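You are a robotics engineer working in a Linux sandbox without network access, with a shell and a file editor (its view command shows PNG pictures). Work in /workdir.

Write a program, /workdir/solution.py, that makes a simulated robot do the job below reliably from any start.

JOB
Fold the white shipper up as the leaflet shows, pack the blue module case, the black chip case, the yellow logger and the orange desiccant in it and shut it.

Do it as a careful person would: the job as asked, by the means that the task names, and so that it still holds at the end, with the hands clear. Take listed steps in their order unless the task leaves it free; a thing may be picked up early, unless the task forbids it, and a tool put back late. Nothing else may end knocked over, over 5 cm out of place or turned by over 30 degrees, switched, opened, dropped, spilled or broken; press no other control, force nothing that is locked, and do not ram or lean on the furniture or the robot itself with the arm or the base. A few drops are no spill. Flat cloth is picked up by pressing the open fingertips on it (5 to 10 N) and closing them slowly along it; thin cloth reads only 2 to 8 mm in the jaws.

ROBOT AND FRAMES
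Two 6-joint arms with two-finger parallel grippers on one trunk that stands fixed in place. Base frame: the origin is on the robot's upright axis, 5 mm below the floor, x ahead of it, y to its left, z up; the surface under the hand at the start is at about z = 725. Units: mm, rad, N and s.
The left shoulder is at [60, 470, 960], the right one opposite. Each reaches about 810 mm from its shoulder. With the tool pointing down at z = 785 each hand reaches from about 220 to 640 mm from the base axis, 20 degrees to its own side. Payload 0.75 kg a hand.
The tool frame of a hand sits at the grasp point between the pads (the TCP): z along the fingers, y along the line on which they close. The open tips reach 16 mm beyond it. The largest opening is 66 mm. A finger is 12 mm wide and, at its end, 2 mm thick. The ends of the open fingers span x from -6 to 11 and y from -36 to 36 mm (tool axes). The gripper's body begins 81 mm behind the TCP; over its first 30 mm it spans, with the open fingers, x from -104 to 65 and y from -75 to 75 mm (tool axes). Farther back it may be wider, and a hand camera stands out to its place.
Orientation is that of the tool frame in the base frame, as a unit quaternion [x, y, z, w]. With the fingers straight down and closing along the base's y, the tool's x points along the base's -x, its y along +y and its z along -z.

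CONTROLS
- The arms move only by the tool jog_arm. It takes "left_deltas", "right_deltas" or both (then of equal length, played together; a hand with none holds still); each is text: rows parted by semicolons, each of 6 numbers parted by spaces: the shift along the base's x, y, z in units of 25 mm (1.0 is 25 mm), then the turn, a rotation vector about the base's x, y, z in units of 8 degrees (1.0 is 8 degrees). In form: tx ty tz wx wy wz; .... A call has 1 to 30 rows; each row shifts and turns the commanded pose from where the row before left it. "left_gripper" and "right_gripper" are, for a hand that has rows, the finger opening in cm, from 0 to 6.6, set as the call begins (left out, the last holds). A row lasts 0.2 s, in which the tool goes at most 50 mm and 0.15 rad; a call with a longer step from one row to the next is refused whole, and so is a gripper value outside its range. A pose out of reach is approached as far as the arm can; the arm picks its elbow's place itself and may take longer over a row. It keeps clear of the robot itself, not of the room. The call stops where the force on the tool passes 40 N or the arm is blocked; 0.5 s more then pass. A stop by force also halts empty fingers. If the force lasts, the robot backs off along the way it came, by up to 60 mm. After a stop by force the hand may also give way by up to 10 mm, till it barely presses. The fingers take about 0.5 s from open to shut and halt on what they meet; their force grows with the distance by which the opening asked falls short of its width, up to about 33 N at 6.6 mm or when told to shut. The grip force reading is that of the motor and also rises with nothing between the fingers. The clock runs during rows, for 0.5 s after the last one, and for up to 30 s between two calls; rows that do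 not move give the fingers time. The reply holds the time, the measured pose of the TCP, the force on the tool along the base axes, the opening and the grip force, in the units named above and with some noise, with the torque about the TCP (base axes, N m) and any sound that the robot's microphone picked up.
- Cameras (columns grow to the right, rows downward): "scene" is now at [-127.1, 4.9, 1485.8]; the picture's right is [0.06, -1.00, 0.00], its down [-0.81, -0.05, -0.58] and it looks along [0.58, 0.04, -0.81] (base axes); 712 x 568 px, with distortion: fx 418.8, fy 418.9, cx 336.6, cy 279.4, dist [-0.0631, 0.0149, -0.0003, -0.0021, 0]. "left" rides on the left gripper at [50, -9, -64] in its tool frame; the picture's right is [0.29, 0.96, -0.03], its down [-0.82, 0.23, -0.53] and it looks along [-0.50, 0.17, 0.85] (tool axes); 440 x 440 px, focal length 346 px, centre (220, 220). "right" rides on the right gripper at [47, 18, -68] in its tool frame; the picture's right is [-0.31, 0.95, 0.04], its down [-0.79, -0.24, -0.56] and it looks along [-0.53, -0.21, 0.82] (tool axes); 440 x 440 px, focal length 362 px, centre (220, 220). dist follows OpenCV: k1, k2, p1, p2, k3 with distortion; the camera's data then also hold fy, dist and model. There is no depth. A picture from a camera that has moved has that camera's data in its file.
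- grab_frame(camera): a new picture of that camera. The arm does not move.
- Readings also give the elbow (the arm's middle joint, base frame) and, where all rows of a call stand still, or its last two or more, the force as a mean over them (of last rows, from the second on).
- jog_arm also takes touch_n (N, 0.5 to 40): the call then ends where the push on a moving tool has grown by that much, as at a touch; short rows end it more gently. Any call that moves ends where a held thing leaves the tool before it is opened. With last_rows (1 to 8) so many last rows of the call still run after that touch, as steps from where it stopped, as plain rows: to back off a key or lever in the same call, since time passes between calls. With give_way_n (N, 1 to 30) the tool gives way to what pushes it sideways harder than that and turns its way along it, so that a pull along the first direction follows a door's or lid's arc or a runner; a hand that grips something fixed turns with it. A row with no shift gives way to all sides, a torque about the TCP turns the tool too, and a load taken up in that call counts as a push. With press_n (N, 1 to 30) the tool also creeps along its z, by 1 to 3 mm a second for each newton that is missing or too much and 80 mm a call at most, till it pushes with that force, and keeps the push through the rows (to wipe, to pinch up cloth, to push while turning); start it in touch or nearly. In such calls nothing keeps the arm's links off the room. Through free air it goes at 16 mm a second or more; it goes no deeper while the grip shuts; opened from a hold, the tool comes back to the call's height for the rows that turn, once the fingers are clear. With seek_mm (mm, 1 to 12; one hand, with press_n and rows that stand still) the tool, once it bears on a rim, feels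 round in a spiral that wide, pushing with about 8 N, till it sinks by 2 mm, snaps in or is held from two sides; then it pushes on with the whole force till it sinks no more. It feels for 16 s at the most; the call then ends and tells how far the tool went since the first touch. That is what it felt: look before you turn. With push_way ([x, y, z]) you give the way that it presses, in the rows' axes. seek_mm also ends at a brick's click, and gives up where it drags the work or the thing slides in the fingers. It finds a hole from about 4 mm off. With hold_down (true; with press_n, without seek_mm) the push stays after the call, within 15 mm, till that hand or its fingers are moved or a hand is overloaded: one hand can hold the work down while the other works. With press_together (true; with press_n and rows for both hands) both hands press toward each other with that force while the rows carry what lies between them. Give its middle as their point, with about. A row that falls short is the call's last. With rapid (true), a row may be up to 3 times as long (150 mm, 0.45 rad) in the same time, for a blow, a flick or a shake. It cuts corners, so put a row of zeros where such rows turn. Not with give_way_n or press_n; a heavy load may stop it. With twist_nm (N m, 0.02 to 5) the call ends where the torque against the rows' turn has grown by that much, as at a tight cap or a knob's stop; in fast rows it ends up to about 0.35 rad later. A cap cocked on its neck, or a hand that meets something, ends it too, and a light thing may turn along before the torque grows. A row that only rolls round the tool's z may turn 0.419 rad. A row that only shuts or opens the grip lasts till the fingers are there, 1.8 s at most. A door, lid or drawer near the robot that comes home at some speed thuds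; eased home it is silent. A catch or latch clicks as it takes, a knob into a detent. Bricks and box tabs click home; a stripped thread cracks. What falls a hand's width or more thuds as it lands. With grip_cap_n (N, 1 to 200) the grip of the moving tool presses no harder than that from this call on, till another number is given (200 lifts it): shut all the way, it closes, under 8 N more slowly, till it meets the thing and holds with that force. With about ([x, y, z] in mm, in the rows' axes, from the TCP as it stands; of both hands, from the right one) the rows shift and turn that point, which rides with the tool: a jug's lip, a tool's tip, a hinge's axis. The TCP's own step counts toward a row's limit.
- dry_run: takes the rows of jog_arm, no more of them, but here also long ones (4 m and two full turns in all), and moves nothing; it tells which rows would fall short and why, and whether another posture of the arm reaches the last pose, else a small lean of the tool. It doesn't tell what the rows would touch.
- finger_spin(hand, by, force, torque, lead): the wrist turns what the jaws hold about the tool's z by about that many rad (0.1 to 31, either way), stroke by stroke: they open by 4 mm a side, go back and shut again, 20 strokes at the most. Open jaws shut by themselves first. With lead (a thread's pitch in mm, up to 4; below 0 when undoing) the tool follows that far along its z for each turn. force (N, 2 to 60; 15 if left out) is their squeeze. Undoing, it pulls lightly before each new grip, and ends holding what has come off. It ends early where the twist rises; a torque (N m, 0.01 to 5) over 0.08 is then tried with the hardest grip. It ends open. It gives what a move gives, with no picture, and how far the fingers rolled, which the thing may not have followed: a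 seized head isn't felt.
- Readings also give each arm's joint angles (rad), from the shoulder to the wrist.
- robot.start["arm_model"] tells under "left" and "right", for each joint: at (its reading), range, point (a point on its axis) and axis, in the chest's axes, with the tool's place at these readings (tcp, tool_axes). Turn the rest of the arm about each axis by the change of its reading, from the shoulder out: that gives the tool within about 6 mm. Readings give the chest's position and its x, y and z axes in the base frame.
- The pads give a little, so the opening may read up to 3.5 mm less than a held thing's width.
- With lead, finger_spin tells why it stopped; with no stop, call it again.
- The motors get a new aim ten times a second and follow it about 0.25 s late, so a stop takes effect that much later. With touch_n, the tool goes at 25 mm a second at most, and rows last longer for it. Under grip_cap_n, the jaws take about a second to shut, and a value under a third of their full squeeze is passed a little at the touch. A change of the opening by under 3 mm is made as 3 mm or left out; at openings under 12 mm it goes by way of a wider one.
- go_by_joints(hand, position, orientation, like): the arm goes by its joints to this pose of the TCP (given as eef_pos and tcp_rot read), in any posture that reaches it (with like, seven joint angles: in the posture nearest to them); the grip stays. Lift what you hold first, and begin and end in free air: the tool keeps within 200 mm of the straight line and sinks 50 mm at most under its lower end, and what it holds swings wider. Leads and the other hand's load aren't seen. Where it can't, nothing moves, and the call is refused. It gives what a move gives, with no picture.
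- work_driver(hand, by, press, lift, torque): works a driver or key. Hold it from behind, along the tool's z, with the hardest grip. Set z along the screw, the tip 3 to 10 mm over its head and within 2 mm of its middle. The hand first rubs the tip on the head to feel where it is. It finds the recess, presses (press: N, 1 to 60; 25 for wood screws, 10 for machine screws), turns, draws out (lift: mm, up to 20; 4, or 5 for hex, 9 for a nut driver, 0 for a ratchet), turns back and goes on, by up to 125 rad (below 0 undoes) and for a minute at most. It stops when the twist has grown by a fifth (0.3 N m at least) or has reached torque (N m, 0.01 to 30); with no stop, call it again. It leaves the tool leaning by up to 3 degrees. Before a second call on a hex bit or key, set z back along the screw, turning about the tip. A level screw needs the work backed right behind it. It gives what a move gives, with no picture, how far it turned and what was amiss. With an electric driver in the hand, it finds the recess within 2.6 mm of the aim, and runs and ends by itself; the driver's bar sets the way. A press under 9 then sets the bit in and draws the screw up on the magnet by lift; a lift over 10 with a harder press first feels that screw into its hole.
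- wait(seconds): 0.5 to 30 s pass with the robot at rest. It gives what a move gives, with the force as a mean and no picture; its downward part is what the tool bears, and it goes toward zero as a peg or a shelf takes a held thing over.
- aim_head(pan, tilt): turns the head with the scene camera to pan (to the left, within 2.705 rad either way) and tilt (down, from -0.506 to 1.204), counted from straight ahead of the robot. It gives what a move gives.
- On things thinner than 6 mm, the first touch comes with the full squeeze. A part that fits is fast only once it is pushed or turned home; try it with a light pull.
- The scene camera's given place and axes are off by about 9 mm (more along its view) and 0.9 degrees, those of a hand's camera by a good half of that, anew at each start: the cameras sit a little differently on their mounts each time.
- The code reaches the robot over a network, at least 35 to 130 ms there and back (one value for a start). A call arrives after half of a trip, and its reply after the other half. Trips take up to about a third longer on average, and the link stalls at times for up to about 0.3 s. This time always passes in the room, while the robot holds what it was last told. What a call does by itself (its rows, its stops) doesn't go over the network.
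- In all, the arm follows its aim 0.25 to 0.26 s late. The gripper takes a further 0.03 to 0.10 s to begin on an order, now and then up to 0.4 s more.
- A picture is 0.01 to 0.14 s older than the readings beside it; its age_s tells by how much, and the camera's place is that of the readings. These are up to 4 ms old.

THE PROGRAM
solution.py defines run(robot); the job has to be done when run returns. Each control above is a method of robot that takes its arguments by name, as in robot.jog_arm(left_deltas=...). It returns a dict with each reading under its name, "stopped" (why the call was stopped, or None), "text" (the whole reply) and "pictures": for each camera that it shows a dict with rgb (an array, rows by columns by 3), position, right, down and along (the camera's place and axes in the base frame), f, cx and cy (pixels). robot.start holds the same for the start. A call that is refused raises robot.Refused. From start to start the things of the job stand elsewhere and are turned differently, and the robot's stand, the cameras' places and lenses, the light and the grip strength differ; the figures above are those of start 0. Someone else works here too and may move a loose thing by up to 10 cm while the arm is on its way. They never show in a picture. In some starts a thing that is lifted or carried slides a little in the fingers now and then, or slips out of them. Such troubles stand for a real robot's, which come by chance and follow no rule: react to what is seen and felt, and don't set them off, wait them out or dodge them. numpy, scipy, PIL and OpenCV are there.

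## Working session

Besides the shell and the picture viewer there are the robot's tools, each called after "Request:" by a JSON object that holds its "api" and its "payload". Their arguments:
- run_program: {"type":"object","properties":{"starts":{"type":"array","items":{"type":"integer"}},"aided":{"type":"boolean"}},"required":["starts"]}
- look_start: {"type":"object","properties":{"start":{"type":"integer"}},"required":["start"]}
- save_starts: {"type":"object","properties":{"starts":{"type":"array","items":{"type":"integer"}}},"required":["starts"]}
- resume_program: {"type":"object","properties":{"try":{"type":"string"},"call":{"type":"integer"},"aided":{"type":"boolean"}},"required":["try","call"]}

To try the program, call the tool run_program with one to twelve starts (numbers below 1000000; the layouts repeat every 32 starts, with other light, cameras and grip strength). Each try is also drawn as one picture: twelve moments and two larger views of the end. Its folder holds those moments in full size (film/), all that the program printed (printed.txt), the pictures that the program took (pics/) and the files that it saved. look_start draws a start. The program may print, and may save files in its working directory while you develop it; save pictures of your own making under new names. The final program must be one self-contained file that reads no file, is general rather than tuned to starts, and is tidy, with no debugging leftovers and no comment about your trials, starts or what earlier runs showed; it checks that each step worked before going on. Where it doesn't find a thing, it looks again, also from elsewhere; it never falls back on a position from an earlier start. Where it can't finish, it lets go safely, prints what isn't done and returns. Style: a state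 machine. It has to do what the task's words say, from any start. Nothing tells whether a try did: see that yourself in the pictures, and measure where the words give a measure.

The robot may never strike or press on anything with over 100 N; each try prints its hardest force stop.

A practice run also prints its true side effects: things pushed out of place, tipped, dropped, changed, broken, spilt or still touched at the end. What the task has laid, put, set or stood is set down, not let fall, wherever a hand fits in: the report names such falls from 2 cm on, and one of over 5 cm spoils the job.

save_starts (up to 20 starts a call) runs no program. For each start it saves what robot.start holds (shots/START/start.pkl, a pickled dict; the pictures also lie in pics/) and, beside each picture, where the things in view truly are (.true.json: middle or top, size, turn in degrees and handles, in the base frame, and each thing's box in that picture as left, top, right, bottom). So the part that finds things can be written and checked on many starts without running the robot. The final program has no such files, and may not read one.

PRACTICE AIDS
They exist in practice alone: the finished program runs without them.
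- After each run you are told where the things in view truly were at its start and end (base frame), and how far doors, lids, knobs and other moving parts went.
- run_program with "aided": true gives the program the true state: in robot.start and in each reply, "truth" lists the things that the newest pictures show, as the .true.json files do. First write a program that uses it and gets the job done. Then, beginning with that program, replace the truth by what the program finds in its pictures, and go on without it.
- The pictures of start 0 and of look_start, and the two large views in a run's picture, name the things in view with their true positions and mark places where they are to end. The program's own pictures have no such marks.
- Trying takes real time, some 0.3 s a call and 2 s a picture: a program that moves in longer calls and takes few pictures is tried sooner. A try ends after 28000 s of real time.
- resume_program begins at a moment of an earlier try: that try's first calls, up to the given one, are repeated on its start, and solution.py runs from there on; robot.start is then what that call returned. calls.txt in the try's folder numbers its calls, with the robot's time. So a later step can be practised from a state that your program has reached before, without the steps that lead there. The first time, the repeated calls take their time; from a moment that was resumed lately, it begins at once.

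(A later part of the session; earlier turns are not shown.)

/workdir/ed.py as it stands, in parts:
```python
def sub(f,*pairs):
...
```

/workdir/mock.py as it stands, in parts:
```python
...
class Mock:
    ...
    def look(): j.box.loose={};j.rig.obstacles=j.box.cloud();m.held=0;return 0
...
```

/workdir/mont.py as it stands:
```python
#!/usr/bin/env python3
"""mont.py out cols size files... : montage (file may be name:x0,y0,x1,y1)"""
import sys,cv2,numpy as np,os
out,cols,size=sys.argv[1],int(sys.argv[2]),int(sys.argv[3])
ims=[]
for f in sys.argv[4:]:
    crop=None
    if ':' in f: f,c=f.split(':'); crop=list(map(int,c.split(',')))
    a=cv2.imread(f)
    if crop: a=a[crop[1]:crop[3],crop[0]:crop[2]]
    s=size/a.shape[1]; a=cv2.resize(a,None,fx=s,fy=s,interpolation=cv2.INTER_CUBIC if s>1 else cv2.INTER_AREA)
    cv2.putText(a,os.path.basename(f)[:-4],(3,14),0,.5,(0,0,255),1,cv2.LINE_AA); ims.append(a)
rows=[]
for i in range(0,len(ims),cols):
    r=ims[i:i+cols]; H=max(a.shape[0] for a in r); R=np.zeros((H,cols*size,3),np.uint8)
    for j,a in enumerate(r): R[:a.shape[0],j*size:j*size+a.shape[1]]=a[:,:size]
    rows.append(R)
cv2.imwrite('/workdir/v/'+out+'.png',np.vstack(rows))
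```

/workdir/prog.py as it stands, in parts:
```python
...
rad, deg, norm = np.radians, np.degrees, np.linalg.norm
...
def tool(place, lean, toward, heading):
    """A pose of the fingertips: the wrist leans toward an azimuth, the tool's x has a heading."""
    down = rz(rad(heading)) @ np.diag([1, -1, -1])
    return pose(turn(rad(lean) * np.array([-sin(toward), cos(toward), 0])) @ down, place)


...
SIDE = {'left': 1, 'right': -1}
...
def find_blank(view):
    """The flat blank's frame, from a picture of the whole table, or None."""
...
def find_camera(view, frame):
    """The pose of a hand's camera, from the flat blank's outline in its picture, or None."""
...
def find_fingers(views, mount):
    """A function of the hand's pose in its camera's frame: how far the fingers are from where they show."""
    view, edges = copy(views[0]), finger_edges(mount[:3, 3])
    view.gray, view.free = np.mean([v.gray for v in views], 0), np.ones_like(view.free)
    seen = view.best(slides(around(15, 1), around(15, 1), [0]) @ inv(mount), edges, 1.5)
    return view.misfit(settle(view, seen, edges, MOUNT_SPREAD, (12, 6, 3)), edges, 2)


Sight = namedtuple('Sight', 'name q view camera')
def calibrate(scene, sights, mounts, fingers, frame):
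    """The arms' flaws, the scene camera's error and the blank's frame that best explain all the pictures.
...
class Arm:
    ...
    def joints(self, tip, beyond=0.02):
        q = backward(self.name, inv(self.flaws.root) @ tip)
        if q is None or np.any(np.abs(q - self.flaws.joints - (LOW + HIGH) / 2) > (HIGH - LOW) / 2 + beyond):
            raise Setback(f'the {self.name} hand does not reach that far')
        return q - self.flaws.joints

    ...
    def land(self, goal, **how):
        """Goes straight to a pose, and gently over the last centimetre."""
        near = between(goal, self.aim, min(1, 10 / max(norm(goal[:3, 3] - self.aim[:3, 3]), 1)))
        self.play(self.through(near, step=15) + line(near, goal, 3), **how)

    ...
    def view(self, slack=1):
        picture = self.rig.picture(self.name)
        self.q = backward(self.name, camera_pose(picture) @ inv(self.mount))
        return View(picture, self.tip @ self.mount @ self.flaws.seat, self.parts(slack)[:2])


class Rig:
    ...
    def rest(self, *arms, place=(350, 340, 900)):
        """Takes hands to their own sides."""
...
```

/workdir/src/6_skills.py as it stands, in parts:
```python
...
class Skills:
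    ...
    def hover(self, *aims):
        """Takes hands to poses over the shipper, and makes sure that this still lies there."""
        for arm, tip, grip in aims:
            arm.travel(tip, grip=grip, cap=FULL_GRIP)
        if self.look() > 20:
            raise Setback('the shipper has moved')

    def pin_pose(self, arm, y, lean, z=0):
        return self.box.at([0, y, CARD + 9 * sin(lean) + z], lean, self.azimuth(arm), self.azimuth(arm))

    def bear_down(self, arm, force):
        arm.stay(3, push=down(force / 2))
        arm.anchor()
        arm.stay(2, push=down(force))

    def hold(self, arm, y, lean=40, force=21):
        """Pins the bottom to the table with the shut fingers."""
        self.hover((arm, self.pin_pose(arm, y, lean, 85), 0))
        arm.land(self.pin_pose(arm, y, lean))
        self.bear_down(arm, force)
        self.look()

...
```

Request:
{"api": "run_program", "payload": {"starts": [99,100,102,103,105,108,109,110], "aided": true}}

```text
start 99: the program ran to its end; ended at 520 s after 280 calls; force stops 0; side effects: none; picture: runs/122_start99/film.png
truly, at the start (base frame, mm): white shipper middle [371.0, -73.0, 730.0], turned 35.0 degrees; blue module case middle [330.0, -387.0, 736.0], turned -78.0 degrees; white shipper inside top [370.0, -72.0, 731.0], turned 35.0 degrees; black chip case middle [306.0, 377.0, 737.0], turned -78.0 degrees; yellow logger middle [416.0, 246.0, 738.0], turned 72.0 degrees; orange desiccant middle [553.0, -306.0, 738.0], turned -19.0 degrees; white shipper left front ear middle [332.0, -238.0, 730.0], turned to -0.0 degrees (shut 90.0, open 0.0); white shipper right back ear middle [411.0, 90.0, 730.0], turned to 0.0 degrees (shut 90.0, open 0.0); white shipper right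 lid wing middle [340.0, 174.0, 730.0], turned to 0.0 degrees (shut 90.0, open 0.0); white shipper front wall middle [435.0, -165.0, 730.0], turned to -0.0 degrees (shut 90.0, open 0.0); white shipper back wall middle [308.0, 18.0, 730.0], turned to -0.0 degrees (shut 90.0, open 0.0); white shipper wall top middle [451.0, -187.0, 730.0], turned to -0.0 degrees (shut 90.0, open 0.0); white shipper lid middle [247.0, 105.0, 730.0], turned to -0.0 degrees (shut 90.0, open 0.0); white shipper inner wall middle [466.0, -210.0, 730.0], turned to -0.0 degrees (shut 90.0, open 0.0); white shipper left side middle [268.0, -145.0, 730.0], turned to 0.0 degrees (shut 90.0, open 0.0); white shipper right side middle [475.0, -1.0, 730.0], turned to 0.0 degrees (shut 90.0, open 0.0)
truly, at the end (base frame, mm): white shipper middle [371.0, -73.0, 730.0], turned 35.0 degrees; blue module case middle [330.0, -387.0, 736.0], turned -78.0 degrees; white shipper inside top [370.0, -72.0, 731.0], turned 35.0 degrees; black chip case middle [306.0, 377.0, 737.0], turned -78.0 degrees; yellow logger middle [416.0, 246.0, 738.0], turned 72.0 degrees; orange desiccant middle [553.0, -306.0, 738.0], turned -19.0 degrees; white shipper left front ear middle [332.0, -238.0, 730.0], turned to -0.0 degrees (shut 90.0, open 0.0); white shipper inner wall middle [466.0, -210.0, 730.0], turned to -0.0 degrees (shut 90.0, open 0.0); white shipper right lid wing middle [340.0, 174.0, 730.0], turned to 0.0 degrees (shut 90.0, open 0.0); white shipper wall top middle [451.0, -187.0, 730.0], turned to -0.0 degrees (shut 90.0, open 0.0)
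truly, parts that move: white shipper left front ear turns from 90 (shut) to 0 (open) degrees: -0 at the start, -0 to -0 on the way, -0 at the end; white shipper right back ear turns from 90 (shut) to 0 (open) degrees: 0 at the start, 0 to 0 on the way, 0 at the end; white shipper right lid wing turns from 90 (shut) to 0 (open) degrees: 0 at the start, 0 to 0 on the way, 0 at the end; white shipper front wall turns from 90 (shut) to 0 (open) degrees: -0 at the start, -0 to -0 on the way, -0 at the end; white shipper back wall turns from 90 (shut) to 0 (open) degrees: -0 at the start, -0 to -0 on the way, -0 at the end; white shipper wall top turns from 90 (shut) to 0 (open) degrees: -0 at the start, -0 to -0 on the way, -0 at the end; white shipper lid turns from 90 (shut) to 0 (open) degrees: -0 at the start, -0 to -0 on the way, -0 at the end; white shipper inner wall turns from 90 (shut) to 0 (open) degrees: -0 at the start, -0 to -0 on the way, -0 at the end

start 100: the program ran to its end; ended at 606 s after 242 calls; force stops 0; side effects: none; picture: runs/122_start100/film.png
truly, at the start (base frame, mm): white shipper middle [457.0, -125.0, 727.0], turned 35.0 degrees; blue module case middle [607.0, -408.0, 733.0], turned 83.0 degrees; white shipper inside top [456.0, -124.0, 728.0], turned 35.0 degrees; black chip case middle [488.0, 293.0, 734.0], turned -96.0 degrees; yellow logger middle [392.0, 414.0, 734.0], turned -62.0 degrees; orange desiccant middle [303.0, -411.0, 735.0], turned 161.0 degrees; white shipper left front ear middle [419.0, -290.0, 727.0], turned to -0.0 degrees (shut 90.0, open 0.0); white shipper left side middle [354.0, -198.0, 727.0], turned to 0.0 degrees (shut 90.0, open 0.0); white shipper lid middle [331.0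, 52.0, 727.0], turned to 0.0 degrees (shut 90.0, open 0.0); white shipper lid flap middle [273.0, 135.0, 727.0], turned to 0.0 degrees (shut 90.0, open 0.0); white shipper right lid wing middle [424.0, 122.0, 727.0], turned to 0.0 degrees (shut 90.0, open 0.0); white shipper front wall middle [521.0, -216.0, 727.0], turned to -0.0 degrees (shut 90.0, open 0.0); white shipper wall top middle [537.0, -239.0, 727.0], turned to -0.0 degrees (shut 90.0, open 0.0); white shipper back wall middle [393.0, -34.0, 727.0], turned to -0.0 degrees (shut 90.0, open 0.0); white shipper left back ear middle [290.0, -107.0, 727.0], turned to 0.0 degrees (shut 90.0, open 0.0); white shipper inner wall middle [553.0, -261.0, 727.0], turned to -0.0 degrees (shut 90.0, open 0.0)
truly, at the end (base frame, mm): white shipper middle [433.0, -64.0, 727.0], turned 0.0 degrees; blue module case middle [607.0, -408.0, 733.0], turned 83.0 degrees; white shipper inside top [433.0, -63.0, 728.0], turned 0.0 degrees; black chip case middle [511.0, 430.0, 734.0], turned -150.0 degrees; yellow logger middle [392.0, 414.0, 734.0], turned -62.0 degrees; orange desiccant middle [303.0, -411.0, 735.0], turned 161.0 degrees; white shipper lid flap middle [433.0, 254.0, 727.0], turned to -0.0 degrees (shut 90.0, open 0.0); white shipper inner wall middle [432.0, -231.0, 731.0], turned to 11.0 degrees (shut 90.0, open 0.0); white shipper left front ear middle [356.0, -153.0, 755.0], turned to 78.5 degrees (shut 90.0, open 0.0); white shipper wall top middle [432.0, -204.0, 727.0], turned to -0.2 degrees (shut 90.0, open 0.0); white shipper front wall middle [432.0, -176.0, 727.0], turned to 0.1 degrees (shut 90.0, open 0.0); white shipper left lid wing middle [317.0, 156.0, 727.0], turned to 0.0 degrees (shut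 90.0, open 0.0); white shipper lid middle [433.0, 153.0, 727.0], turned to 0.0 degrees (shut 90.0, open 0.0); white shipper right front ear middle [510.0, -154.0, 756.0], turned to 78.0 degrees (shut 90.0, open 0.0); white shipper left side middle [327.0, -64.0, 751.0], turned to 81.6 degrees (shut 90.0, open 0.0); white shipper right lid wing middle [549.0, 156.0, 727.0], turned to 0.2 degrees (shut 90.0, open 0.0)
truly, parts that move: white shipper left front ear turns from 90 (shut) to 0 (open) degrees: -0 at the start, -27.9 to 132.8 on the way, 78.5 at the end; white shipper left side turns from 90 (shut) to 0 (open) degrees: 0 at the start, 0 to 146.6 on the way, 81.6 at the end; white shipper lid turns from 90 (shut) to 0 (open) degrees: 0 at the start, -0.1 to 0.9 on the way, 0 at the end; white shipper lid flap turns from 90 (shut) to 0 (open) degrees: 0 at the start, 0 to 0 on the way, -0 at the end; white shipper right lid wing turns from 90 (shut) to 0 (open) degrees: 0 at the start, 0 to 0.2 on the way, 0.2 at the end; white shipper front wall turns from 90 (shut) to 0 (open) degrees: -0 at the start, -0.3 to 4.4 on the way, 0.1 at the end; white shipper wall top turns from 90 (shut) to 0 (open) degrees: -0 at the start, -0.5 to 14.2 on the way, -0.2 at the end; white shipper back wall turns from 90 (shut) to 0 (open) degrees: -0 at the start, -0.1 to 0.9 on the way, 0.1 at the end

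start 102: the program ran to its end; ended at 620 s after 238 calls; force stops 0; side effects: none; picture: runs/122_start102/film.png
truly, at the start (base frame, mm): white shipper middle [429.0, -38.0, 723.0], turned -7.0 degrees; blue module case middle [392.0, -317.0, 730.0], turned -166.0 degrees; white shipper inside top [429.0, -36.0, 724.0], turned -7.0 degrees; black chip case middle [481.0, -437.0, 731.0], turned -106.0 degrees; yellow logger middle [481.0, 470.0, 730.0], turned 26.0 degrees; orange desiccant middle [434.0, 357.0, 730.0], turned 120.0 degrees; white shipper back wall middle [442.0, 73.0, 723.0], turned to -0.0 degrees (shut 90.0, open 0.0); white shipper lid middle [455.0, 178.0, 723.0], turned to 0.0 degrees (shut 90.0, open 0.0); white shipper left back ear middle [317.0, 87.0, 723.0], turned to 0.0 degrees (shut 90.0, open 0.0); white shipper left lid wing middle [340.0, 195.0, 723.0], turned to 0.0 degrees (shut 90.0, open 0.0); white shipper lid flap middle [467.0, 279.0, 723.0], turned to 0.0 degrees (shut 90.0, open 0.0); white shipper left side middle [304.0, -23.0, 723.0], turned to 0.0 degrees (shut 90.0, open 0.0); white shipper right lid wing middle [571.0, 167.0, 723.0], turned to 0.0 degrees (shut 90.0, open 0.0); white shipper right back ear middle [567.0, 57.0, 723.0], turned to 0.0 degrees (shut 90.0, open 0.0); white shipper right side middle [554.0, -53.0, 723.0], turned to 0.0 degrees (shut 90.0, open 0.0); white shipper left front ear middle [290.0, -134.0, 723.0], turned to -0.0 degrees (shut 90.0, open 0.0)
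truly, at the end (base frame, mm): white shipper middle [420.0, -63.0, 723.0], turned 0.0 degrees; blue module case middle [392.0, -317.0, 730.0], turned -166.0 degrees; white shipper inside top [420.0, -61.0, 724.0], turned 0.0 degrees; black chip case middle [481.0, -437.0, 731.0], turned -106.0 degrees; yellow logger middle [481.0, 470.0, 730.0], turned 26.0 degrees; orange desiccant middle [434.0, 357.0, 730.0], turned 120.0 degrees; white shipper lid flap middle [422.0, 256.0, 723.0], turned to -0.0 degrees (shut 90.0, open 0.0); white shipper inner wall middle [419.0, -229.0, 727.0], turned to 9.9 degrees (shut 90.0, open 0.0); white shipper wall top middle [420.0, -202.0, 723.0], turned to -0.4 degrees (shut 90.0, open 0.0); white shipper left front ear middle [346.0, -151.0, 748.0], turned to 78.5 degrees (shut 90.0, open 0.0); white shipper left lid wing middle [305.0, 158.0, 723.0], turned to 0.0 degrees (shut 90.0, open 0.0); white shipper front wall middle [420.0, -174.0, 723.0], turned to -0.0 degrees (shut 90.0, open 0.0); white shipper lid middle [421.0, 155.0, 723.0], turned to 0.0 degrees (shut 90.0, open 0.0); white shipper right front ear middle [498.0, -152.0, 752.0], turned to 77.9 degrees (shut 90.0, open 0.0); white shipper right lid wing middle [537.0, 157.0, 723.0], turned to 0.2 degrees (shut 90.0, open 0.0); white shipper left side middle [318.0, -62.0, 747.0], turned to 87.6 degrees (shut 90.0, open 0.0)
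truly, parts that move: white shipper back wall turns from 90 (shut) to 0 (open) degrees: -0 at the start, -0.1 to 0.5 on the way, -0.1 at the end; white shipper lid turns from 90 (shut) to 0 (open) degrees: 0 at the start, 0 to 0.7 on the way, 0 at the end; white shipper left back ear turns from 90 (shut) to 0 (open) degrees: 0 at the start, -27.9 to 147.1 on the way, 87.5 at the end; white shipper left lid wing turns from 90 (shut) to 0 (open) degrees: 0 at the start, 0 to 0 on the way, 0 at the end; white shipper lid flap turns from 90 (shut) to 0 (open) degrees: 0 at the start, 0 to 0.1 on the way, -0 at the end; white shipper left side turns from 90 (shut) to 0 (open) degrees: 0 at the start, 0 to 146.8 on the way, 87.6 at the end; white shipper right lid wing turns from 90 (shut) to 0 (open) degrees: 0 at the start, 0 to 0.2 on the way, 0.2 at the end; white shipper right back ear turns from 90 (shut) to 0 (open) degrees: 0 at the start, -22.5 to 150.3 on the way, 89.4 at the end

start 103: the program ran to its end; ended at 212 s after 140 calls; force stops 0; side effects: none; picture: runs/122_start103/film.png
truly, at the start (base frame, mm): white shipper middle [443.0, -56.0, 717.0], turned 11.0 degrees; blue module case middle [545.0, -388.0, 723.0], turned -109.0 degrees; white shipper inside top [443.0, -55.0, 718.0], turned 11.0 degrees; black chip case middle [335.0, 446.0, 724.0], turned 71.0 degrees; yellow logger middle [459.0, -474.0, 724.0], turned 98.0 degrees; orange desiccant middle [458.0, 402.0, 724.0], turned -28.0 degrees; white shipper left front ear middle [340.0, -190.0, 717.0], turned to -0.0 degrees (shut 90.0, open 0.0); white shipper wall top middle [469.0, -193.0, 717.0], turned to -0.0 degrees (shut 90.0, open 0.0); white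 shipper front wall middle [463.0, -166.0, 717.0], turned to -0.0 degrees (shut 90.0, open 0.0); white shipper inner wall middle [474.0, -220.0, 717.0], turned to -0.0 degrees (shut 90.0, open 0.0); white shipper left side middle [319.0, -80.0, 717.0], turned to 0.0 degrees (shut 90.0, open 0.0); white shipper left lid wing middle [288.0, 139.0, 717.0], turned to 0.0 degrees (shut 90.0, open 0.0); white shipper left back ear middle [299.0, 29.0, 717.0], turned to 0.0 degrees (shut 90.0, open 0.0); white shipper lid middle [403.0, 157.0, 717.0], turned to 0.0 degrees (shut 90.0, open 0.0); white shipper back wall middle [422.0, 53.0, 717.0], turned to -0.0 degrees (shut 90.0, open 0.0); white shipper right front ear middle [587.0, -144.0, 717.0], turned to -0.0 degrees (shut 90.0, open 0.0)
truly, at the end (base frame, mm): white shipper middle [418.0, -57.0, 717.0], turned -1.0 degrees; blue module case middle [545.0, -388.0, 723.0], turned -109.0 degrees; white shipper inside top [418.0, -55.0, 718.0], turned -1.0 degrees; black chip case middle [335.0, 446.0, 724.0], turned 71.0 degrees; yellow logger middle [459.0, -474.0, 724.0], turned 98.0 degrees; orange desiccant middle [458.0, 402.0, 724.0], turned -28.0 degrees; white shipper lid flap middle [421.0, 262.0, 717.0], turned to 0.0 degrees (shut 90.0, open 0.0); white shipper inner wall middle [416.0, -223.0, 718.0], turned to -0.0 degrees (shut 90.0, open 0.0); white shipper wall top middle [416.0, -196.0, 717.0], turned to -0.0 degrees (shut 90.0, open 0.0); white shipper left front ear middle [290.0, -168.0, 717.0], turned to 0.0 degrees (shut 90.0, open 0.0); white shipper left lid wing middle [304.0, 165.0, 717.0], turned to 0.0 degrees (shut 90.0, open 0.0); white shipper front wall middle [416.0, -168.0, 717.0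], turned to 0.6 degrees (shut 90.0, open 0.0); white shipper lid middle [420.0, 160.0, 717.0], turned to 0.0 degrees (shut 90.0, open 0.0); white shipper right lid wing middle [536.0, 162.0, 717.0], turned to 0.0 degrees (shut 90.0, open 0.0); white shipper right front ear middle [542.0, -171.0, 717.0], turned to 0.0 degrees (shut 90.0, open 0.0); white shipper left side middle [291.0, -56.0, 717.0], turned to -0.0 degrees (shut 90.0, open 0.0)
truly, parts that move: white shipper left front ear turns from 90 (shut) to 0 (open) degrees: -0 at the start, -0 to -0 on the way, 0 at the end; white shipper wall top turns from 90 (shut) to 0 (open) degrees: -0 at the start, -0 to -0 on the way, -0 at the end; white shipper front wall turns from 90 (shut) to 0 (open) degrees: -0 at the start, -0 to 0.8 on the way, 0.6 at the end; white shipper inner wall turns from 90 (shut) to 0 (open) degrees: -0 at the start, -0 to -0 on the way, -0 at the end; white shipper left side turns from 90 (shut) to 0 (open) degrees: 0 at the start, 0 to 0 on the way, -0 at the end; white shipper left lid wing turns from 90 (shut) to 0 (open) degrees: 0 at the start, 0 to 0 on the way, 0 at the end; white shipper left back ear turns from 90 (shut) to 0 (open) degrees: 0 at the start, 0 to 0.9 on the way, 0.9 at the end; white shipper lid turns from 90 (shut) to 0 (open) degrees: 0 at the start, 0 to 1.3 on the way, 0 at the end

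start 105: the program ran to its end; ended at 2319 s after 1080 calls; force stops 0; side effects: none; picture: runs/122_start105/film.png
truly, at the start (base frame, mm): white shipper middle [411.0, -48.0, 721.0], turned 2.0 degrees; blue module case middle [406.0, 456.0, 728.0], turned 25.0 degrees; white shipper inside top [411.0, -47.0, 722.0], turned 2.0 degrees; black chip case middle [479.0, -404.0, 728.0], turned 137.0 degrees; yellow logger middle [465.0, 384.0, 728.0], turned 12.0 degrees; orange desiccant middle [338.0, -381.0, 728.0], turned 18.0 degrees; white shipper lid middle [403.0, 169.0, 721.0], turned to 0.0 degrees (shut 90.0, open 0.0); white shipper left lid wing middle [287.0, 168.0, 721.0], turned to 0.0 degrees (shut 90.0, open 0.0); white shipper lid flap middle [400.0, 270.0, 721.0], turned to 0.0 degrees (shut 90.0, open 0.0); white shipper back wall middle [407.0, 63.0, 721.0], turned to -0.0 degrees (shut 90.0, open 0.0); white shipper right lid wing middle [519.0, 176.0, 721.0], turned to 0.0 degrees (shut 90.0, open 0.0); white shipper wall top middle [416.0, -187.0, 721.0], turned to -0.0 degrees (shut 90.0, open 0.0); white shipper inner wall middle [417.0, -215.0, 721.0], turned to -0.0 degrees (shut 90.0, open 0.0); white shipper front wall middle [415.0, -159.0, 721.0], turned to -0.0 degrees (shut 90.0, open 0.0); white shipper left back ear middle [281.0, 58.0, 721.0], turned to 0.0 degrees (shut 90.0, open 0.0); white shipper left front ear middle [289.0, -165.0, 721.0], turned to -0.0 degrees (shut 90.0, open 0.0)
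truly, at the end (base frame, mm): white shipper middle [429.0, -60.0, 721.0], turned -4.0 degrees; blue module case middle [406.0, 456.0, 728.0], turned 25.0 degrees; white shipper inside top [429.0, -59.0, 722.0], turned -4.0 degrees; black chip case middle [479.0, -404.0, 728.0], turned 137.0 degrees; yellow logger middle [465.0, 384.0, 728.0], turned 12.0 degrees; orange desiccant middle [338.0, -381.0, 728.0], turned 18.0 degrees; white shipper inner wall middle [418.0, -227.0, 721.0], turned to 0.0 degrees (shut 90.0, open 0.0); white shipper lid flap middle [451.0, 258.0, 721.0], turned to 0.1 degrees (shut 90.0, open 0.0); white shipper wall top middle [419.0, -199.0, 721.0], turned to -0.0 degrees (shut 90.0, open 0.0); white shipper left front ear middle [304.0, -159.0, 745.0], turned to -36.0 degrees (shut 90.0, open 0.0); white shipper left lid wing middle [328.0, 167.0, 721.0], turned to 0.7 degrees (shut 90.0, open 0.0); white shipper front wall middle [421.0, -172.0, 721.0], turned to 0.0 degrees (shut 90.0, open 0.0); white shipper lid middle [444.0, 156.0, 721.0], turned to 0.0 degrees (shut 90.0, open 0.0); white shipper right front ear middle [532.0, -180.0, 743.0], turned to -0.1 degrees (shut 90.0, open 0.0); white shipper left side middle [328.0, -54.0, 745.0], turned to 90.9 degrees (shut 90.0, open 0.0); white shipper left back ear middle [319.0, 53.0, 745.0], turned to -36.3 degrees (shut 90.0, open 0.0)
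truly, parts that move: white shipper lid turns from 90 (shut) to 0 (open) degrees: 0 at the start, 0 to 1.2 on the way, 0 at the end; white shipper left lid wing turns from 90 (shut) to 0 (open) degrees: 0 at the start, 0 to 0.7 on the way, 0.7 at the end; white shipper lid flap turns from 90 (shut) to 0 (open) degrees: 0 at the start, 0 to 0.2 on the way, 0.1 at the end; white shipper back wall turns from 90 (shut) to 0 (open) degrees: -0 at the start, -0.5 to 0.7 on the way, -0 at the end; white shipper right lid wing turns from 90 (shut) to 0 (open) degrees: 0 at the start, 0 to 0.2 on the way, 0.1 at the end; white shipper wall top turns from 90 (shut) to 0 (open) degrees: -0 at the start, -0 to -0 on the way, -0 at the end; white shipper inner wall turns from 90 (shut) to 0 (open) degrees: -0 at the start, -0 to -0 on the way, 0 at the end; white shipper front wall turns from 90 (shut) to 0 (open) degrees: -0 at the start, -0 to 0.4 on the way, 0 at the end

start 108: the program ran to its end; ended at 599 s after 245 calls; force stops 0; side effects: none; picture: runs/122_start108/film.png
truly, at the start (base frame, mm): white shipper middle [386.0, -87.0, 723.0], turned 19.0 degrees; blue module case middle [404.0, -423.0, 730.0], turned -102.0 degrees; white shipper inside top [385.0, -85.0, 724.0], turned 19.0 degrees; black chip case middle [314.0, -321.0, 730.0], turned 47.0 degrees; yellow logger middle [530.0, 392.0, 730.0], turned -131.0 degrees; orange desiccant middle [366.0, 418.0, 731.0], turned -43.0 degrees; white shipper lid middle [314.0, 118.0, 723.0], turned to 0.0 degrees (shut 90.0, open 0.0); white shipper back wall middle [349.0, 18.0, 723.0], turned to -0.0 degrees (shut 90.0, open 0.0); white shipper right lid wing middle [422.0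, 159.0, 723.0], turned to 0.0 degrees (shut 90.0, open 0.0); white shipper right back ear middle [468.0, 59.0, 723.0], turned to 0.0 degrees (shut 90.0, open 0.0); white shipper left lid wing middle [204.0, 83.0, 723.0], turned to 0.0 degrees (shut 90.0, open 0.0); white shipper lid flap middle [280.0, 214.0, 723.0], turned to 0.0 degrees (shut 90.0, open 0.0); white shipper left back ear middle [231.0, -24.0, 723.0], turned to 0.0 degrees (shut 90.0, open 0.0); white shipper left front ear middle [304.0, -235.0, 723.0], turned to -0.0 degrees (shut 90.0, open 0.0); white shipper front wall middle [423.0, -192.0, 723.0], turned to -0.0 degrees (shut 90.0, open 0.0); white shipper wall top middle [432.0, -218.0, 723.0], turned to -0.0 degrees (shut 90.0, open 0.0)
truly, at the end (base frame, mm): white shipper middle [420.0, -58.0, 723.0], turned -3.0 degrees; blue module case middle [404.0, -423.0, 730.0], turned -102.0 degrees; white shipper inside top [420.0, -57.0, 725.0], turned -3.0 degrees; black chip case middle [508.0, -431.0, 730.0], turned 30.0 degrees; yellow logger middle [530.0, 392.0, 730.0], turned -131.0 degrees; orange desiccant middle [366.0, 418.0, 731.0], turned -43.0 degrees; white shipper lid flap middle [434.0, 260.0, 723.0], turned to -0.0 degrees (shut 90.0, open 0.0); white shipper inner wall middle [413.0, -224.0, 729.0], turned to 14.1 degrees (shut 90.0, open 0.0); white shipper wall top middle [414.0, -197.0, 723.0], turned to -0.1 degrees (shut 90.0, open 0.0); white shipper left front ear middle [339.0, -143.0, 752.0], turned to 80.6 degrees (shut 90.0, open 0.0); white shipper left lid wing middle [314.0, 167.0, 723.0], turned to 0.2 degrees (shut 90.0, open 0.0); white shipper front wall middle [415.0, -170.0, 723.0], turned to 0.0 degrees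 (shut 90.0, open 0.0); white shipper lid middle [430.0, 159.0, 723.0], turned to 0.0 degrees (shut 90.0, open 0.0); white shipper right front ear middle [494.0, -150.0, 753.0], turned to 80.3 degrees (shut 90.0, open 0.0); white shipper right lid wing middle [546.0, 157.0, 723.0], turned to 0.2 degrees (shut 90.0, open 0.0); white shipper left side middle [314.0, -54.0, 747.0], turned to 79.9 degrees (shut 90.0, open 0.0)
truly, parts that move: white shipper lid turns from 90 (shut) to 0 (open) degrees: 0 at the start, -0.1 to 0.8 on the way, 0 at the end; white shipper back wall turns from 90 (shut) to 0 (open) degrees: -0 at the start, -0 to 0.7 on the way, 0 at the end; white shipper right lid wing turns from 90 (shut) to 0 (open) degrees: 0 at the start, 0 to 0.2 on the way, 0.2 at the end; white shipper right back ear turns from 90 (shut) to 0 (open) degrees: 0 at the start, -21.4 to 148.7 on the way, 88.6 at the end; white shipper left lid wing turns from 90 (shut) to 0 (open) degrees: 0 at the start, 0 to 0.3 on the way, 0.2 at the end; white shipper lid flap turns from 90 (shut) to 0 (open) degrees: 0 at the start, 0 to 0.1 on the way, -0 at the end; white shipper left back ear turns from 90 (shut) to 0 (open) degrees: 0 at the start, -25.2 to 145.7 on the way, 86.8 at the end; white shipper left front ear turns from 90 (shut) to 0 (open) degrees: -0 at the start, -25.2 to 136.5 on the way, 80.6 at the end

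start 109: the program ran to its end; ended at 554 s after 230 calls; force stops 0; side effects: none; picture: runs/122_start109/film.png
truly, at the start (base frame, mm): white shipper middle [426.0, -8.0, 718.0], turned 14.0 degrees; blue module case middle [607.0, 329.0, 726.0], turned 115.0 degrees; white shipper inside top [426.0, -6.0, 720.0], turned 14.0 degrees; black chip case middle [533.0, -327.0, 725.0], turned 43.0 degrees; yellow logger middle [341.0, 376.0, 726.0], turned 55.0 degrees; orange desiccant middle [339.0, -272.0, 727.0], turned -123.0 degrees; white shipper back wall middle [400.0, 100.0, 718.0], turned to -0.0 degrees (shut 90.0, open 0.0); white shipper left back ear middle [277.0, 69.0, 718.0], turned to 0.0 degrees (shut 90.0, open 0.0); white shipper left front ear middle [331.0, -147.0, 718.0], turned to -0.0 degrees (shut 90.0, open 0.0); white shipper left lid wing middle [261.0, 178.0, 718.0], turned to 0.0 degrees (shut 90.0, open 0.0); white shipper lid middle [374.0, 203.0, 718.0], turned to 0.0 degrees (shut 90.0, open 0.0); white shipper left side middle [304.0, -38.0, 718.0], turned to 0.0 degrees (shut 90.0, open 0.0); white shipper front wall middle [453.0, -116.0, 718.0], turned to -0.0 degrees (shut 90.0, open 0.0); white shipper wall top middle [460.0, -143.0, 718.0], turned to -0.0 degrees (shut 90.0, open 0.0); white shipper inner wall middle [467.0, -169.0, 718.0], turned to -0.0 degrees (shut 90.0, open 0.0); white shipper lid flap middle [349.0, 302.0, 718.0], turned to 0.0 degrees (shut 90.0, open 0.0)
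truly, at the end (base frame, mm): white shipper middle [421.0, -58.0, 718.0], turned -1.0 degrees; blue module case middle [454.0, 434.0, 726.0], turned 150.0 degrees; white shipper inside top [421.0, -56.0, 720.0], turned -1.0 degrees; black chip case middle [533.0, -327.0, 725.0], turned 43.0 degrees; yellow logger middle [336.0, 493.0, 726.0], turned 30.0 degrees; orange desiccant middle [422.0, -432.0, 727.0], turned -123.0 degrees; white shipper lid flap middle [429.0, 261.0, 718.0], turned to -0.0 degrees (shut 90.0, open 0.0); white shipper inner wall middle [416.0, -224.0, 721.0], turned to 7.9 degrees (shut 90.0, open 0.0); white shipper wall top middle [417.0, -197.0, 718.0], turned to -0.3 degrees (shut 90.0, open 0.0); white shipper left front ear middle [342.0, -145.0, 746.0], turned to 79.2 degrees (shut 90.0, open 0.0); white shipper front wall middle [418.0, -169.0, 718.0], turned to -0.2 degrees (shut 90.0, open 0.0); white shipper left lid wing middle [310.0, 165.0, 718.0], turned to 0.0 degrees (shut 90.0, open 0.0); white shipper lid middle [426.0, 159.0, 718.0], turned to 0.0 degrees (shut 90.0, open 0.0); white shipper right front ear middle [495.0, -149.0, 747.0], turned to 79.3 degrees (shut 90.0, open 0.0); white shipper right lid wing middle [542.0, 159.0, 718.0], turned to 0.3 degrees (shut 90.0, open 0.0); white shipper left side middle [316.0, -55.0, 743.0], turned to 82.4 degrees (shut 90.0, open 0.0)
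truly, parts that move: white shipper back wall turns from 90 (shut) to 0 (open) degrees: -0 at the start, -0 to 0.5 on the way, 0 at the end; white shipper left back ear turns from 90 (shut) to 0 (open) degrees: 0 at the start, -28.7 to 147.3 on the way, 87.6 at the end; white shipper left front ear turns from 90 (shut) to 0 (open) degrees: -0 at the start, -28.7 to 134 on the way, 79.2 at the end; white shipper left lid wing turns from 90 (shut) to 0 (open) degrees: 0 at the start, 0 to 0 on the way, 0 at the end; white shipper lid turns from 90 (shut) to 0 (open) degrees: 0 at the start, -0.1 to 1.2 on the way, 0 at the end; white shipper left side turns from 90 (shut) to 0 (open) degrees: 0 at the start, 0 to 146.9 on the way, 82.4 at the end; white shipper front wall turns from 90 (shut) to 0 (open) degrees: -0 at the start, -0.2 to 2.6 on the way, -0.2 at the end; white shipper wall top turns from 90 (shut) to 0 (open) degrees: -0 at the start, -0.3 to 13.9 on the way, -0.3 at the end

start 110: the program ran to its end; ended at 690 s after 282 calls; force stops 0; side effects: none; picture: runs/122_start110/film.png
truly, at the start (base frame, mm): white shipper middle [447.0, -83.0, 726.0], turned 26.0 degrees; blue module case middle [550.0, -419.0, 733.0], turned 175.0 degrees; white shipper inside top [446.0, -82.0, 727.0], turned 26.0 degrees; black chip case middle [404.0, -373.0, 733.0], turned -85.0 degrees; yellow logger middle [511.0, 321.0, 733.0], turned 140.0 degrees; orange desiccant middle [378.0, 335.0, 734.0], turned -44.0 degrees; white shipper lid middle [351.0, 111.0, 726.0], turned to -0.0 degrees (shut 90.0, open 0.0); white shipper left front ear middle [384.0, -240.0, 726.0], turned to -0.0 degrees (shut 90.0, open 0.0); white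 shipper front wall middle [497.0, -183.0, 726.0], turned to -0.0 degrees (shut 90.0, open 0.0); white shipper wall top middle [509.0, -208.0, 726.0], turned to -0.0 degrees (shut 90.0, open 0.0); white shipper back wall middle [398.0, 16.0, 726.0], turned to -0.0 degrees (shut 90.0, open 0.0); white shipper left lid wing middle [245.0, 62.0, 726.0], turned to 0.0 degrees (shut 90.0, open 0.0); white shipper left side middle [334.0, -140.0, 726.0], turned to 0.0 degrees (shut 90.0, open 0.0); white shipper inner wall middle [521.0, -233.0, 726.0], turned to -0.0 degrees (shut 90.0, open 0.0); white shipper lid flap middle [305.0, 202.0, 726.0], turned to 0.0 degrees (shut 90.0, open 0.0); white shipper right lid wing middle [453.0, 166.0, 726.0], turned to 0.0 degrees (shut 90.0, open 0.0)
truly, at the end (base frame, mm): white shipper middle [417.0, -58.0, 726.0], turned 1.0 degrees; blue module case middle [550.0, -419.0, 733.0], turned 175.0 degrees; white shipper inside top [417.0, -57.0, 727.0], turned 1.0 degrees; black chip case middle [404.0, -373.0, 733.0], turned -85.0 degrees; yellow logger middle [425.0, 457.0, 733.0], turned 150.0 degrees; orange desiccant middle [544.0, 427.0, 734.0], turned -44.0 degrees; white shipper lid flap middle [414.0, 260.0, 726.0], turned to -0.0 degrees (shut 90.0, open 0.0); white shipper inner wall middle [418.0, -224.0, 731.0], turned to 11.4 degrees (shut 90.0, open 0.0); white shipper wall top middle [418.0, -197.0, 726.0], turned to -1.0 degrees (shut 90.0, open 0.0); white shipper left front ear middle [345.0, -147.0, 751.0], turned to 80.2 degrees (shut 90.0, open 0.0); white shipper left lid wing middle [299.0, 161.0, 726.0], turned to 0.0 degrees (shut 90.0, open 0.0); white shipper front wall middle [418.0, -170.0,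 726.0], turned to 0.3 degrees (shut 90.0, open 0.0); white shipper lid middle [415.0, 159.0, 726.0], turned to 0.1 degrees (shut 90.0, open 0.0); white shipper right front ear middle [495.0, -147.0, 755.0], turned to 78.3 degrees (shut 90.0, open 0.0); white shipper right lid wing middle [531.0, 163.0, 726.0], turned to 0.0 degrees (shut 90.0, open 0.0); white shipper left side middle [315.0, -59.0, 751.0], turned to 89.6 degrees (shut 90.0, open 0.0)
truly, parts that move: white shipper lid turns from 90 (shut) to 0 (open) degrees: -0 at the start, -0 to 0.9 on the way, 0.1 at the end; white shipper left front ear turns from 90 (shut) to 0 (open) degrees: -0 at the start, -69.4 to 135.5 on the way, 80.2 at the end; white shipper front wall turns from 90 (shut) to 0 (open) degrees: -0 at the start, -0 to 0.8 on the way, 0.3 at the end; white shipper wall top turns from 90 (shut) to 0 (open) degrees: -0 at the start, -1 to 14.2 on the way, -1 at the end; white shipper back wall turns from 90 (shut) to 0 (open) degrees: -0 at the start, -0.4 to 0.6 on the way, -0.2 at the end; white shipper left lid wing turns from 90 (shut) to 0 (open) degrees: 0 at the start, 0 to 0 on the way, 0 at the end; white shipper left side turns from 90 (shut) to 0 (open) degrees: 0 at the start, 0 to 157.9 on the way, 89.6 at the end; white shipper inner wall turns from 90 (shut) to 0 (open) degrees: -0 at the start, -0 to 28.2 on the way, 11.4 at the end
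```

```bash
cd /workdir; for d in runs/122_*; do echo "== $d"; cat $d/out.txt | grep -v "^  item.*err" | sed 's/^  look [0-9]* //; s/^\([0-9]*\) \(....\).*/|\1\2/' | tr '\n' ' ' | sed 's/  */ /g; s/|[0-9]*clea //g' | cut -c1-1100; echo; done
```

```text
== runs/122_start100
|0surv |73squa |89side fs=13 ns=12/13 |105side fs=27 ns=32/33 |121side fs=86 ffe=-13/-11 fbe=-12 ns=92/88 nfe=-13/-13 nbe=-13 |156side |156ears fs=83 ffe=75/78 ns=87/83 nfe=79/79 fs=79 fbe=90 ns=86/82 nbe=89 |204fron | !! iw=5/6 |223fron | !! iw=13/11 |242fron Traceback (most recent call last): | Fil | j | ~ | Fil | s | | Fil | s | ^ AttributeError: 'Job' object has no attribute 'hold' 

== runs/122_start102
|0surv |61squa |77side fs=14 ns=15/14 |93side fs=27 ns=28/28 |109side fs=85 ffe=-11/-10 fbe=-10 ns=91/87 nfe=-13/-14 nbe=-14 |145side |145ears fs=83 ffe=76/78 ns=87/83 nfe=79/79 fs=78 fbe=91 ns=86/82 nbe=89 |193fron iw=7/6 |211squa ns=92/88 |222fron iw=11/10 |238fron Traceback (most recent call last): | Fil | j | ~ | Fil | s | | Fil | s | ^ AttributeError: 'Job' object has no attribute 'hold' 

== runs/122_start103
|0surv |61squa |77side | SET |80reco |95squa |97side | SET |100reco |115squa |117side | SET |120reco |135squa |137side | SET 

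== runs/122_start105
|0surv |61squa [6.2 0.8] |77side [6.6 1.2] [5.6 0.3] fs=8 ns=28/26 |93side [5.7 0.2] fs=8/17 [4.9 0.2] fs=8/17 [5.1 0.4] ns=84/79 nfe=-24/-24 nbe=-23 [5.2 0.5] fs=8/17 [4.7 0.1] fs=8/17 [5.2 0. ] ns=101/94 nfe=-38/-37 nbe=-36 |137side [5.5 0.3] fs=8/17 [5.2 0.6] fs=19 [5.2 0.6] |155squa [5.3 0.6] [5.5 0.9] [5.6 0.6] ns=96/90 [5.8 0.9] [5.6 0.4] ns=97/90 [5.7 0.7] [ 5.2 -0. ] ns=96/90 [5.3 0.3] [5.6 0.5] ns=96/90 |193side [6.1 0.8] fs=19/34 [6.4 0.2] fs=17 [6.4 0.2] |211squa [6.3 0.2] [6.4 0.5] fs=17/50 [5.5 0.2] ns=96/90 [5.6 0.5] fs=17/50 [5.7 0.7] ns=96/90 [5.8 1. ] fs=17/50 [5.6 0.7] ns=96/89 [5.7 1. ] fs=17/49 [5.4 0.3] ns=96/90 |249side [5.5 0.7] fs=17/49 [5.7 0.2] fs=12 [5.7 0.2] |267squa [5.7 0.2] [5.9 0.5] fs=12/61 [5.7 0.3] ns=96/90 [5.8 0.6] fs=12/61 [5.8 0.1] ns=97/90 |287side [6.2 0.4] fs=12/61 [6.2 0.4] fs=9 |303side [6.2 0.7] fs=9/63 [5.5 0.3] fs=9 [5.4 0.4] |321squa [5.5 0.3] [5.5 0.8] fs=9/65 [ 5. -0.1] ns=96/89 [5.2 0.3] fs=9/65 [ 5.2 -0. ] ns=96/89 [5.3 0.3] fs=9/65 [5.9 0.8] ns=96/89 [6.1 1.1] fs=9/64 [ 5.6 -0. ] ns=97/90 |359side | SET |362reco [ 5.6 -0. ] [ 5.6 -

== runs/122_start108
|0surv |73squa |103side fs=18 ns=23 |119side ns=90 nfe=-11/-12 nbe=-11/-12 |142side fs=28 |158side fs=86 ffe=-8/-9 fbe=-9 |181side |181ears fs=81 ffe=77/80 ns=85/82 nfe=80/81 fs=78 fbe=90 ns=84/80 nbe=89 |229fron iw=15/14 |245fron Traceback (most recent call last): | Fil | j | ~ | Fil | s | | Fil | s | ^ AttributeError: 'Job' object has no attribute 'hold' 

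== runs/122_start109
|0surv |99squa |115side fs=18 ns=26/27 |131side fs=88 ffe=-14/-14 fbe=-14 ns=91/87 nfe=-14/-13 nbe=-14 |166side |166ears fs=82 ffe=76/79 ns=87/83 nfe=80/79 fs=80 fbe=89 ns=86/82 nbe=89 |214fron iw=9/8 |230fron Traceback (most recent call last): | Fil | j | ~ | Fil | s | | Fil | s | ^ AttributeError: 'Job' object has no attribute 'hold' 

== runs/122_start110
|0surv |86squa |116side fs=10 ns=10/10 |132side fs=23 ns=18/19 |148side fs=86 ffe=-10/-9 fbe=-10 ns=81/78 nfe=-22/-22 nbe=-23 ns=99/94 nfe=-38/-39 nbe=-40 |205side |205ears fs=82 ffe=79/78 ns=92/88 nfe=80/80 fs=80 fbe=90 ns=86/82 nbe=88 |253fron iw=11/11 |271squa ns=94/90 |282fron Traceback (most recent call last): | Fil | j | ~ | Fil | s | | Fil | s | ^ AttributeError: 'Job' object has no attribute 'hold' 

== runs/122_start99
|0surv | SET |61reco |74surv | SET |134reco |147surv | SET |207reco |220surv | SET 
```

```bash
cd /workdir; export OMP_NUM_THREADS=1 OPENBLAS_NUM_THREADS=1; python3 - <<'E'
from ed import sub
sub(6,("    @contextmanager\n    def pinned(self","        yield\n        self.rig.rest(self.front"),'''    def hold(self, arm, y, lean=40, force=21):
        """Pins the bottom to the table with the shut fingers."""
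        self.hover((arm, self.pin_pose(arm, y, lean, 85), 0))
        arm.land(self.pin_pose(arm, y, lean))
        self.bear_down(arm, force)
        self.look()

    @contextmanager
    def pinned(self, arm, y, **how):
        self.hold(arm, y, **how)
''')
E
cat > mk.sh <<'E'
#!/bin/bash
cd /workdir; export OMP_NUM_THREADS=1 OPENBLAS_NUM_THREADS=1; ./build.sh; python3 mock.py "$@" 2>&1 | cut -c1-150 | grep -v "^[0-9]* 419,-*57\( [a-z]*\)*$" | head -9; echo mock done
E
chmod +x mk.sh; ./mk.sh; for s in 99 103 105; do grep -m2 SETBACK runs/122_start$s/out.txt | cut -c1-150; done; sed -n '/^def find_camera/,/^ITEMS/p' src/3_vision.py; grep -n "SPREAD" src/*.py | head -4; sed -n '/^def viewpoints/,/^def easiest/p' src/5_plan.py
```

```text
mock done
  SETBACK 58 the pictures of the blank do not agree [('survey', 1548)]
  SETBACK 131 the pictures of the blank do not agree [('survey', 1548)]
  SETBACK 77 no hand reaches it [('sides', 1652), ('start_folds', 1641), ('opposite_holds', 1257)]
  SETBACK 97 no hand reaches it [('sides', 1652), ('start_folds', 1641), ('opposite_holds', 1257)]
  SETBACK 359 far side will not come up [('sides', 1652), ('start_folds', 1640), ('count_lift', 1636)]
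  SETBACK 601 far side will not come up [('sides', 1652), ('start_folds', 1640), ('count_lift', 1636)]
def find_camera(view, frame):
    """The pose of a hand's camera, from the flat blank's outline in its picture, or None."""
    seen = inv(view.camera) @ frame
    edges = view.edges(seen, {})
    grid = corners(around(0.21, 0.015), around(0.21, 0.015), around(0.18, 0.03))
    turns = np.tile(np.eye(4), (len(grid), 1, 1))
    turns[:, :3, :3] = turn(grid)
    seen = settle(view, view.best(turns @ seen, edges, 7), edges, np.repeat([20, 0.06], 3), (14, 8, 4, 2))
    found, shown = view.support(seen, {})
    return frame @ inv(seen) if found > max(50, 0.6 * shown) else None


def find_fingers(views, mount):
    """A function of the hand's pose in its camera's frame: how far the fingers are from where they show."""
    view, edges = copy(views[0]), finger_edges(mount[:3, 3])
    view.gray, view.free = np.mean([v.gray for v in views], 0), np.ones_like(view.free)
    seen = view.best(slides(around(15, 1), around(15, 1), [0]) @ inv(mount), edges, 1.5)
    return view.misfit(settle(view, seen, edges, MOUNT_SPREAD, (12, 6, 3)), edges, 2)


Sight = namedtuple('Sight', 'name q view camera')


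def calibrate(scene, sights, mounts, fingers, frame):
    """The arms' flaws, the scene camera's error and the blank's frame that best explain all the pictures.

    Also gives the number of pictures that agree with them.
    """
    each = np.r_[2, 2, 2, 0.007, 0.007, [0.05] * 6, MOUNT_SPREAD]
    spread = np.r_[each, each, HEAD_SPREAD, 30, 30, 10, 0.03]

    def errors(x):
        *arms, head, blank = np.split(x * spread, [17, 34, 40])
        flaws = {name: Flaws(shift(*shoulder(name)) @ nudge(np.r_[e[:5], 0]) @ shift(*-shoulder(name)),
                             e[5:11], nudge(e[11:])) for name, e in zip(SIDE, arms)}
        return flaws, nudge(head), frame @ pose(rz(blank[3]), blank[:3])

    def seen(x):
        flaws, head, blank = errors(x)
        seats = {name: mounts[name] @ flaws[name].seat for name in SIDE}
        cameras = [flaws[s.name].root @ forward(s.name, s.q + flaws[s.name].joints) @ seats[s.name] for s in sights]
        return [inv(camera) @ blank for camera in cameras + [scene.camera @ head]] + list(map(inv, seats.values()))

    def gaps(x):
        poses = seen(x)
        steps = [a @ inv(b) for a, b in zip(poses, alone)]
        return np.concatenate([np.r_[step[:3, 3] / 3, turn_between(np.eye(3), step) / 0.01] for step in steps]
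                              + [fingers[name](s) for name, s in zip(SIDE, poses[-2:])])

    views = [s.view for s in sights] + [scene]
    alone = [inv(s.camera) @ frame for s in sights] + [settle_scene(scene, frame)]
    x = least_squares(lambda x: np.r_[gaps(x), x], 0 * spread, loss='soft_l1', ftol=1e-3).x
    for reach in (8, 4, 2):
        misfits = [view.misfit(s, view.edges(s, {}), reach) for view, s in zip(views, seen(x))]
        misfits += [fingers[name] for name in SIDE]
        x = solve(lambda x: np.concatenate([f(s) for f, s in zip(misfits, seen(x))]), x, reach / 3)
    supports = [view.support(s, {}, reach=2.5) for view, s in zip(views, seen(x))]
    return *errors(x), sum(found > 0.6 * shown for found, shown in supports)


ITEMS = {'blue module case': (100, 38), 'black chip case': (58, 48),
src/3_vision.py:3:HEAD_SPREAD = np.array([6, 6, 9, 0.016, 0.016, 0.016])
src/3_vision.py:4:MOUNT_SPREAD = 0.55 * HEAD_SPREAD
src/3_vision.py:186:    return settle(view, seen, view.edges(seen, {}), HEAD_SPREAD, (5, 3, 2))
src/3_vision.py:218:    return view.misfit(settle(view, seen, edges, MOUNT_SPREAD, (12, 6, 3)), edges, 2)
def viewpoints(arm, frame, count):
    """Poses from which a hand's camera sees the blank, with the wrist set as variously as may be."""
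    chance, options = np.random.default_rng(0), []
    for _ in range(1500):
        target = apply(frame, chance.uniform([-60, -100, 0], [60, 220, 0]))
        way = target - shoulder(arm.name)
        swing, lean, roll, distance = chance.uniform([-0.9, -0.3, -2.0, 230], [0.9, 0.8, 2.0, 360])
        axes = rz(np.arctan2(way[1], way[0]) + swing) @ ry(np.pi - lean) @ rz(roll)
        sight = axes @ arm.mount[:3, :3] @ unit(np.array([0, -0.2, 1]))
        tip = pose(axes, target - distance * sight - axes @ arm.mount[:3, 3])
        hand = apply(tip, np.vstack(HAND_PARTS))
        if (sight[2] < -0.6 and lowest(tip) > TABLE + 80 and 200 < hand[:, 0].min() and hand[:, 0].max() < 620
                and arm.ease(tip) == 1):
            options.append(arm.joints(tip))
    if len(options) < count:
        raise Setback('the hands cannot look at the blank')
    chosen = options[:1]
    while len(chosen) < count:
        chosen.append(max(options, key=lambda q: norm(np.array(chosen) - q, axis=1).min()))
    return [forward(arm.name, q) for q in sorted(chosen, key=lambda q: q[3] + q[5])]


def easiest(options, least=-0.3):
```

```bash
cd /workdir; export OMP_NUM_THREADS=1 OPENBLAS_NUM_THREADS=1; cat runs/122_start99/pics/009_left.json | cut -c1-330; echo; grep -l calibrate *.py | tr '\n' ' '; cat > sv.py <<'E'
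#!/usr/bin/env python3
"""sv.py rundir...: re-run the first survey offline from the saved pictures"""
import sys,json,glob,os
os.environ['OMP_NUM_THREADS']=os.environ['OPENBLAS_NUM_THREADS']='1'
from prog import *
import pickle
def pic(f):
    p=json.load(open(f[:-4]+'.json'));p['rgb']=cv2.imread(f)[...,::-1].copy();return p
def load(d):
    j=pickle.load(open(d+'/0.pkl','rb'))[0];r=j.rig;F=[f for f in sorted(glob.glob(d+'/pics/*.png')) if '/000_' not in f][:25]
    r.picture=lambda c:pic(F.pop(0))
    for a in r.arms.values(): a.q=a.joints(tool([330,520*SIDE[a.name],990],0,0,150*SIDE[a.name]))
    scene=r.scene();frame=find_blank(scene);S=[]
    for n,a in r.arms.items():
        for k in range(12): v=a.view(slack=5);S.append(Sight(n,a.q,v,find_camera(v,frame)))
    return r,scene,frame,S
def one(d):
    r,scene,frame,S=load(d)
    fi={n:find_fingers([s.view for s in S if s.name==n],a.mount) for n,a in r.arms.items()}
    fl,head,fr,ok=calibrate(scene,[s for s in S if s.camera is not None],{n:a.mount for n,a in r.arms.items()},fi,frame)
    return ' '.join(map(str,[d[5:],frame[:2,3].round(),''.join('-x'[s.camera is not None] for s in S),ok,fr[:3,3].round(),*[deg(f.joints).round().astype(int) for f in fl.values()]]))
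if __name__=='__main__':
    for d in sys.argv[1:]: print(one(d),flush=True)
E
chmod +x sv.py; ./sv.py runs/122_start99 runs/122_start103 runs/122_start105 2>&1 | tail -5; P=runs/122_start99/pics; ./mont.py a 9 150 $(ls $P/*.png | grep -v /000_ | head -25)
```

```text
{"position": [541.2, 87.6, 896.0], "right": [0.309, -0.7357, 0.6027], "down": [-0.7691, 0.1796, 0.6135], "along": [-0.5596, -0.6531, -0.5103], "f": 375.7, "cx": 220.0, "cy": 220.0, "age_s": 0.094}

good_prog.py mock.py prog.py t3.py t5.py 122_start99 [390. -72.] x--xxxxx--x-x--x--xxxxxx 16 [372. -71. 727.] [-1  0 -1  2  2  0] [ 1  0  0  0 -1 -2]
122_start103 [445. -52.] xxxxxxxxxxxxxxxxxxxxxxxx 25 [443. -56. 716.] [-2  0  0  7  1 -1] [ 0  0  0  0 -1 -3]
122_start105 [410. -52.] xxxxxxx-xxxxxxxxxxxxxxxx 24 [410. -47. 719.] [0 0 0 0 0 4] [ 0  0  0  1  0 -2]
```

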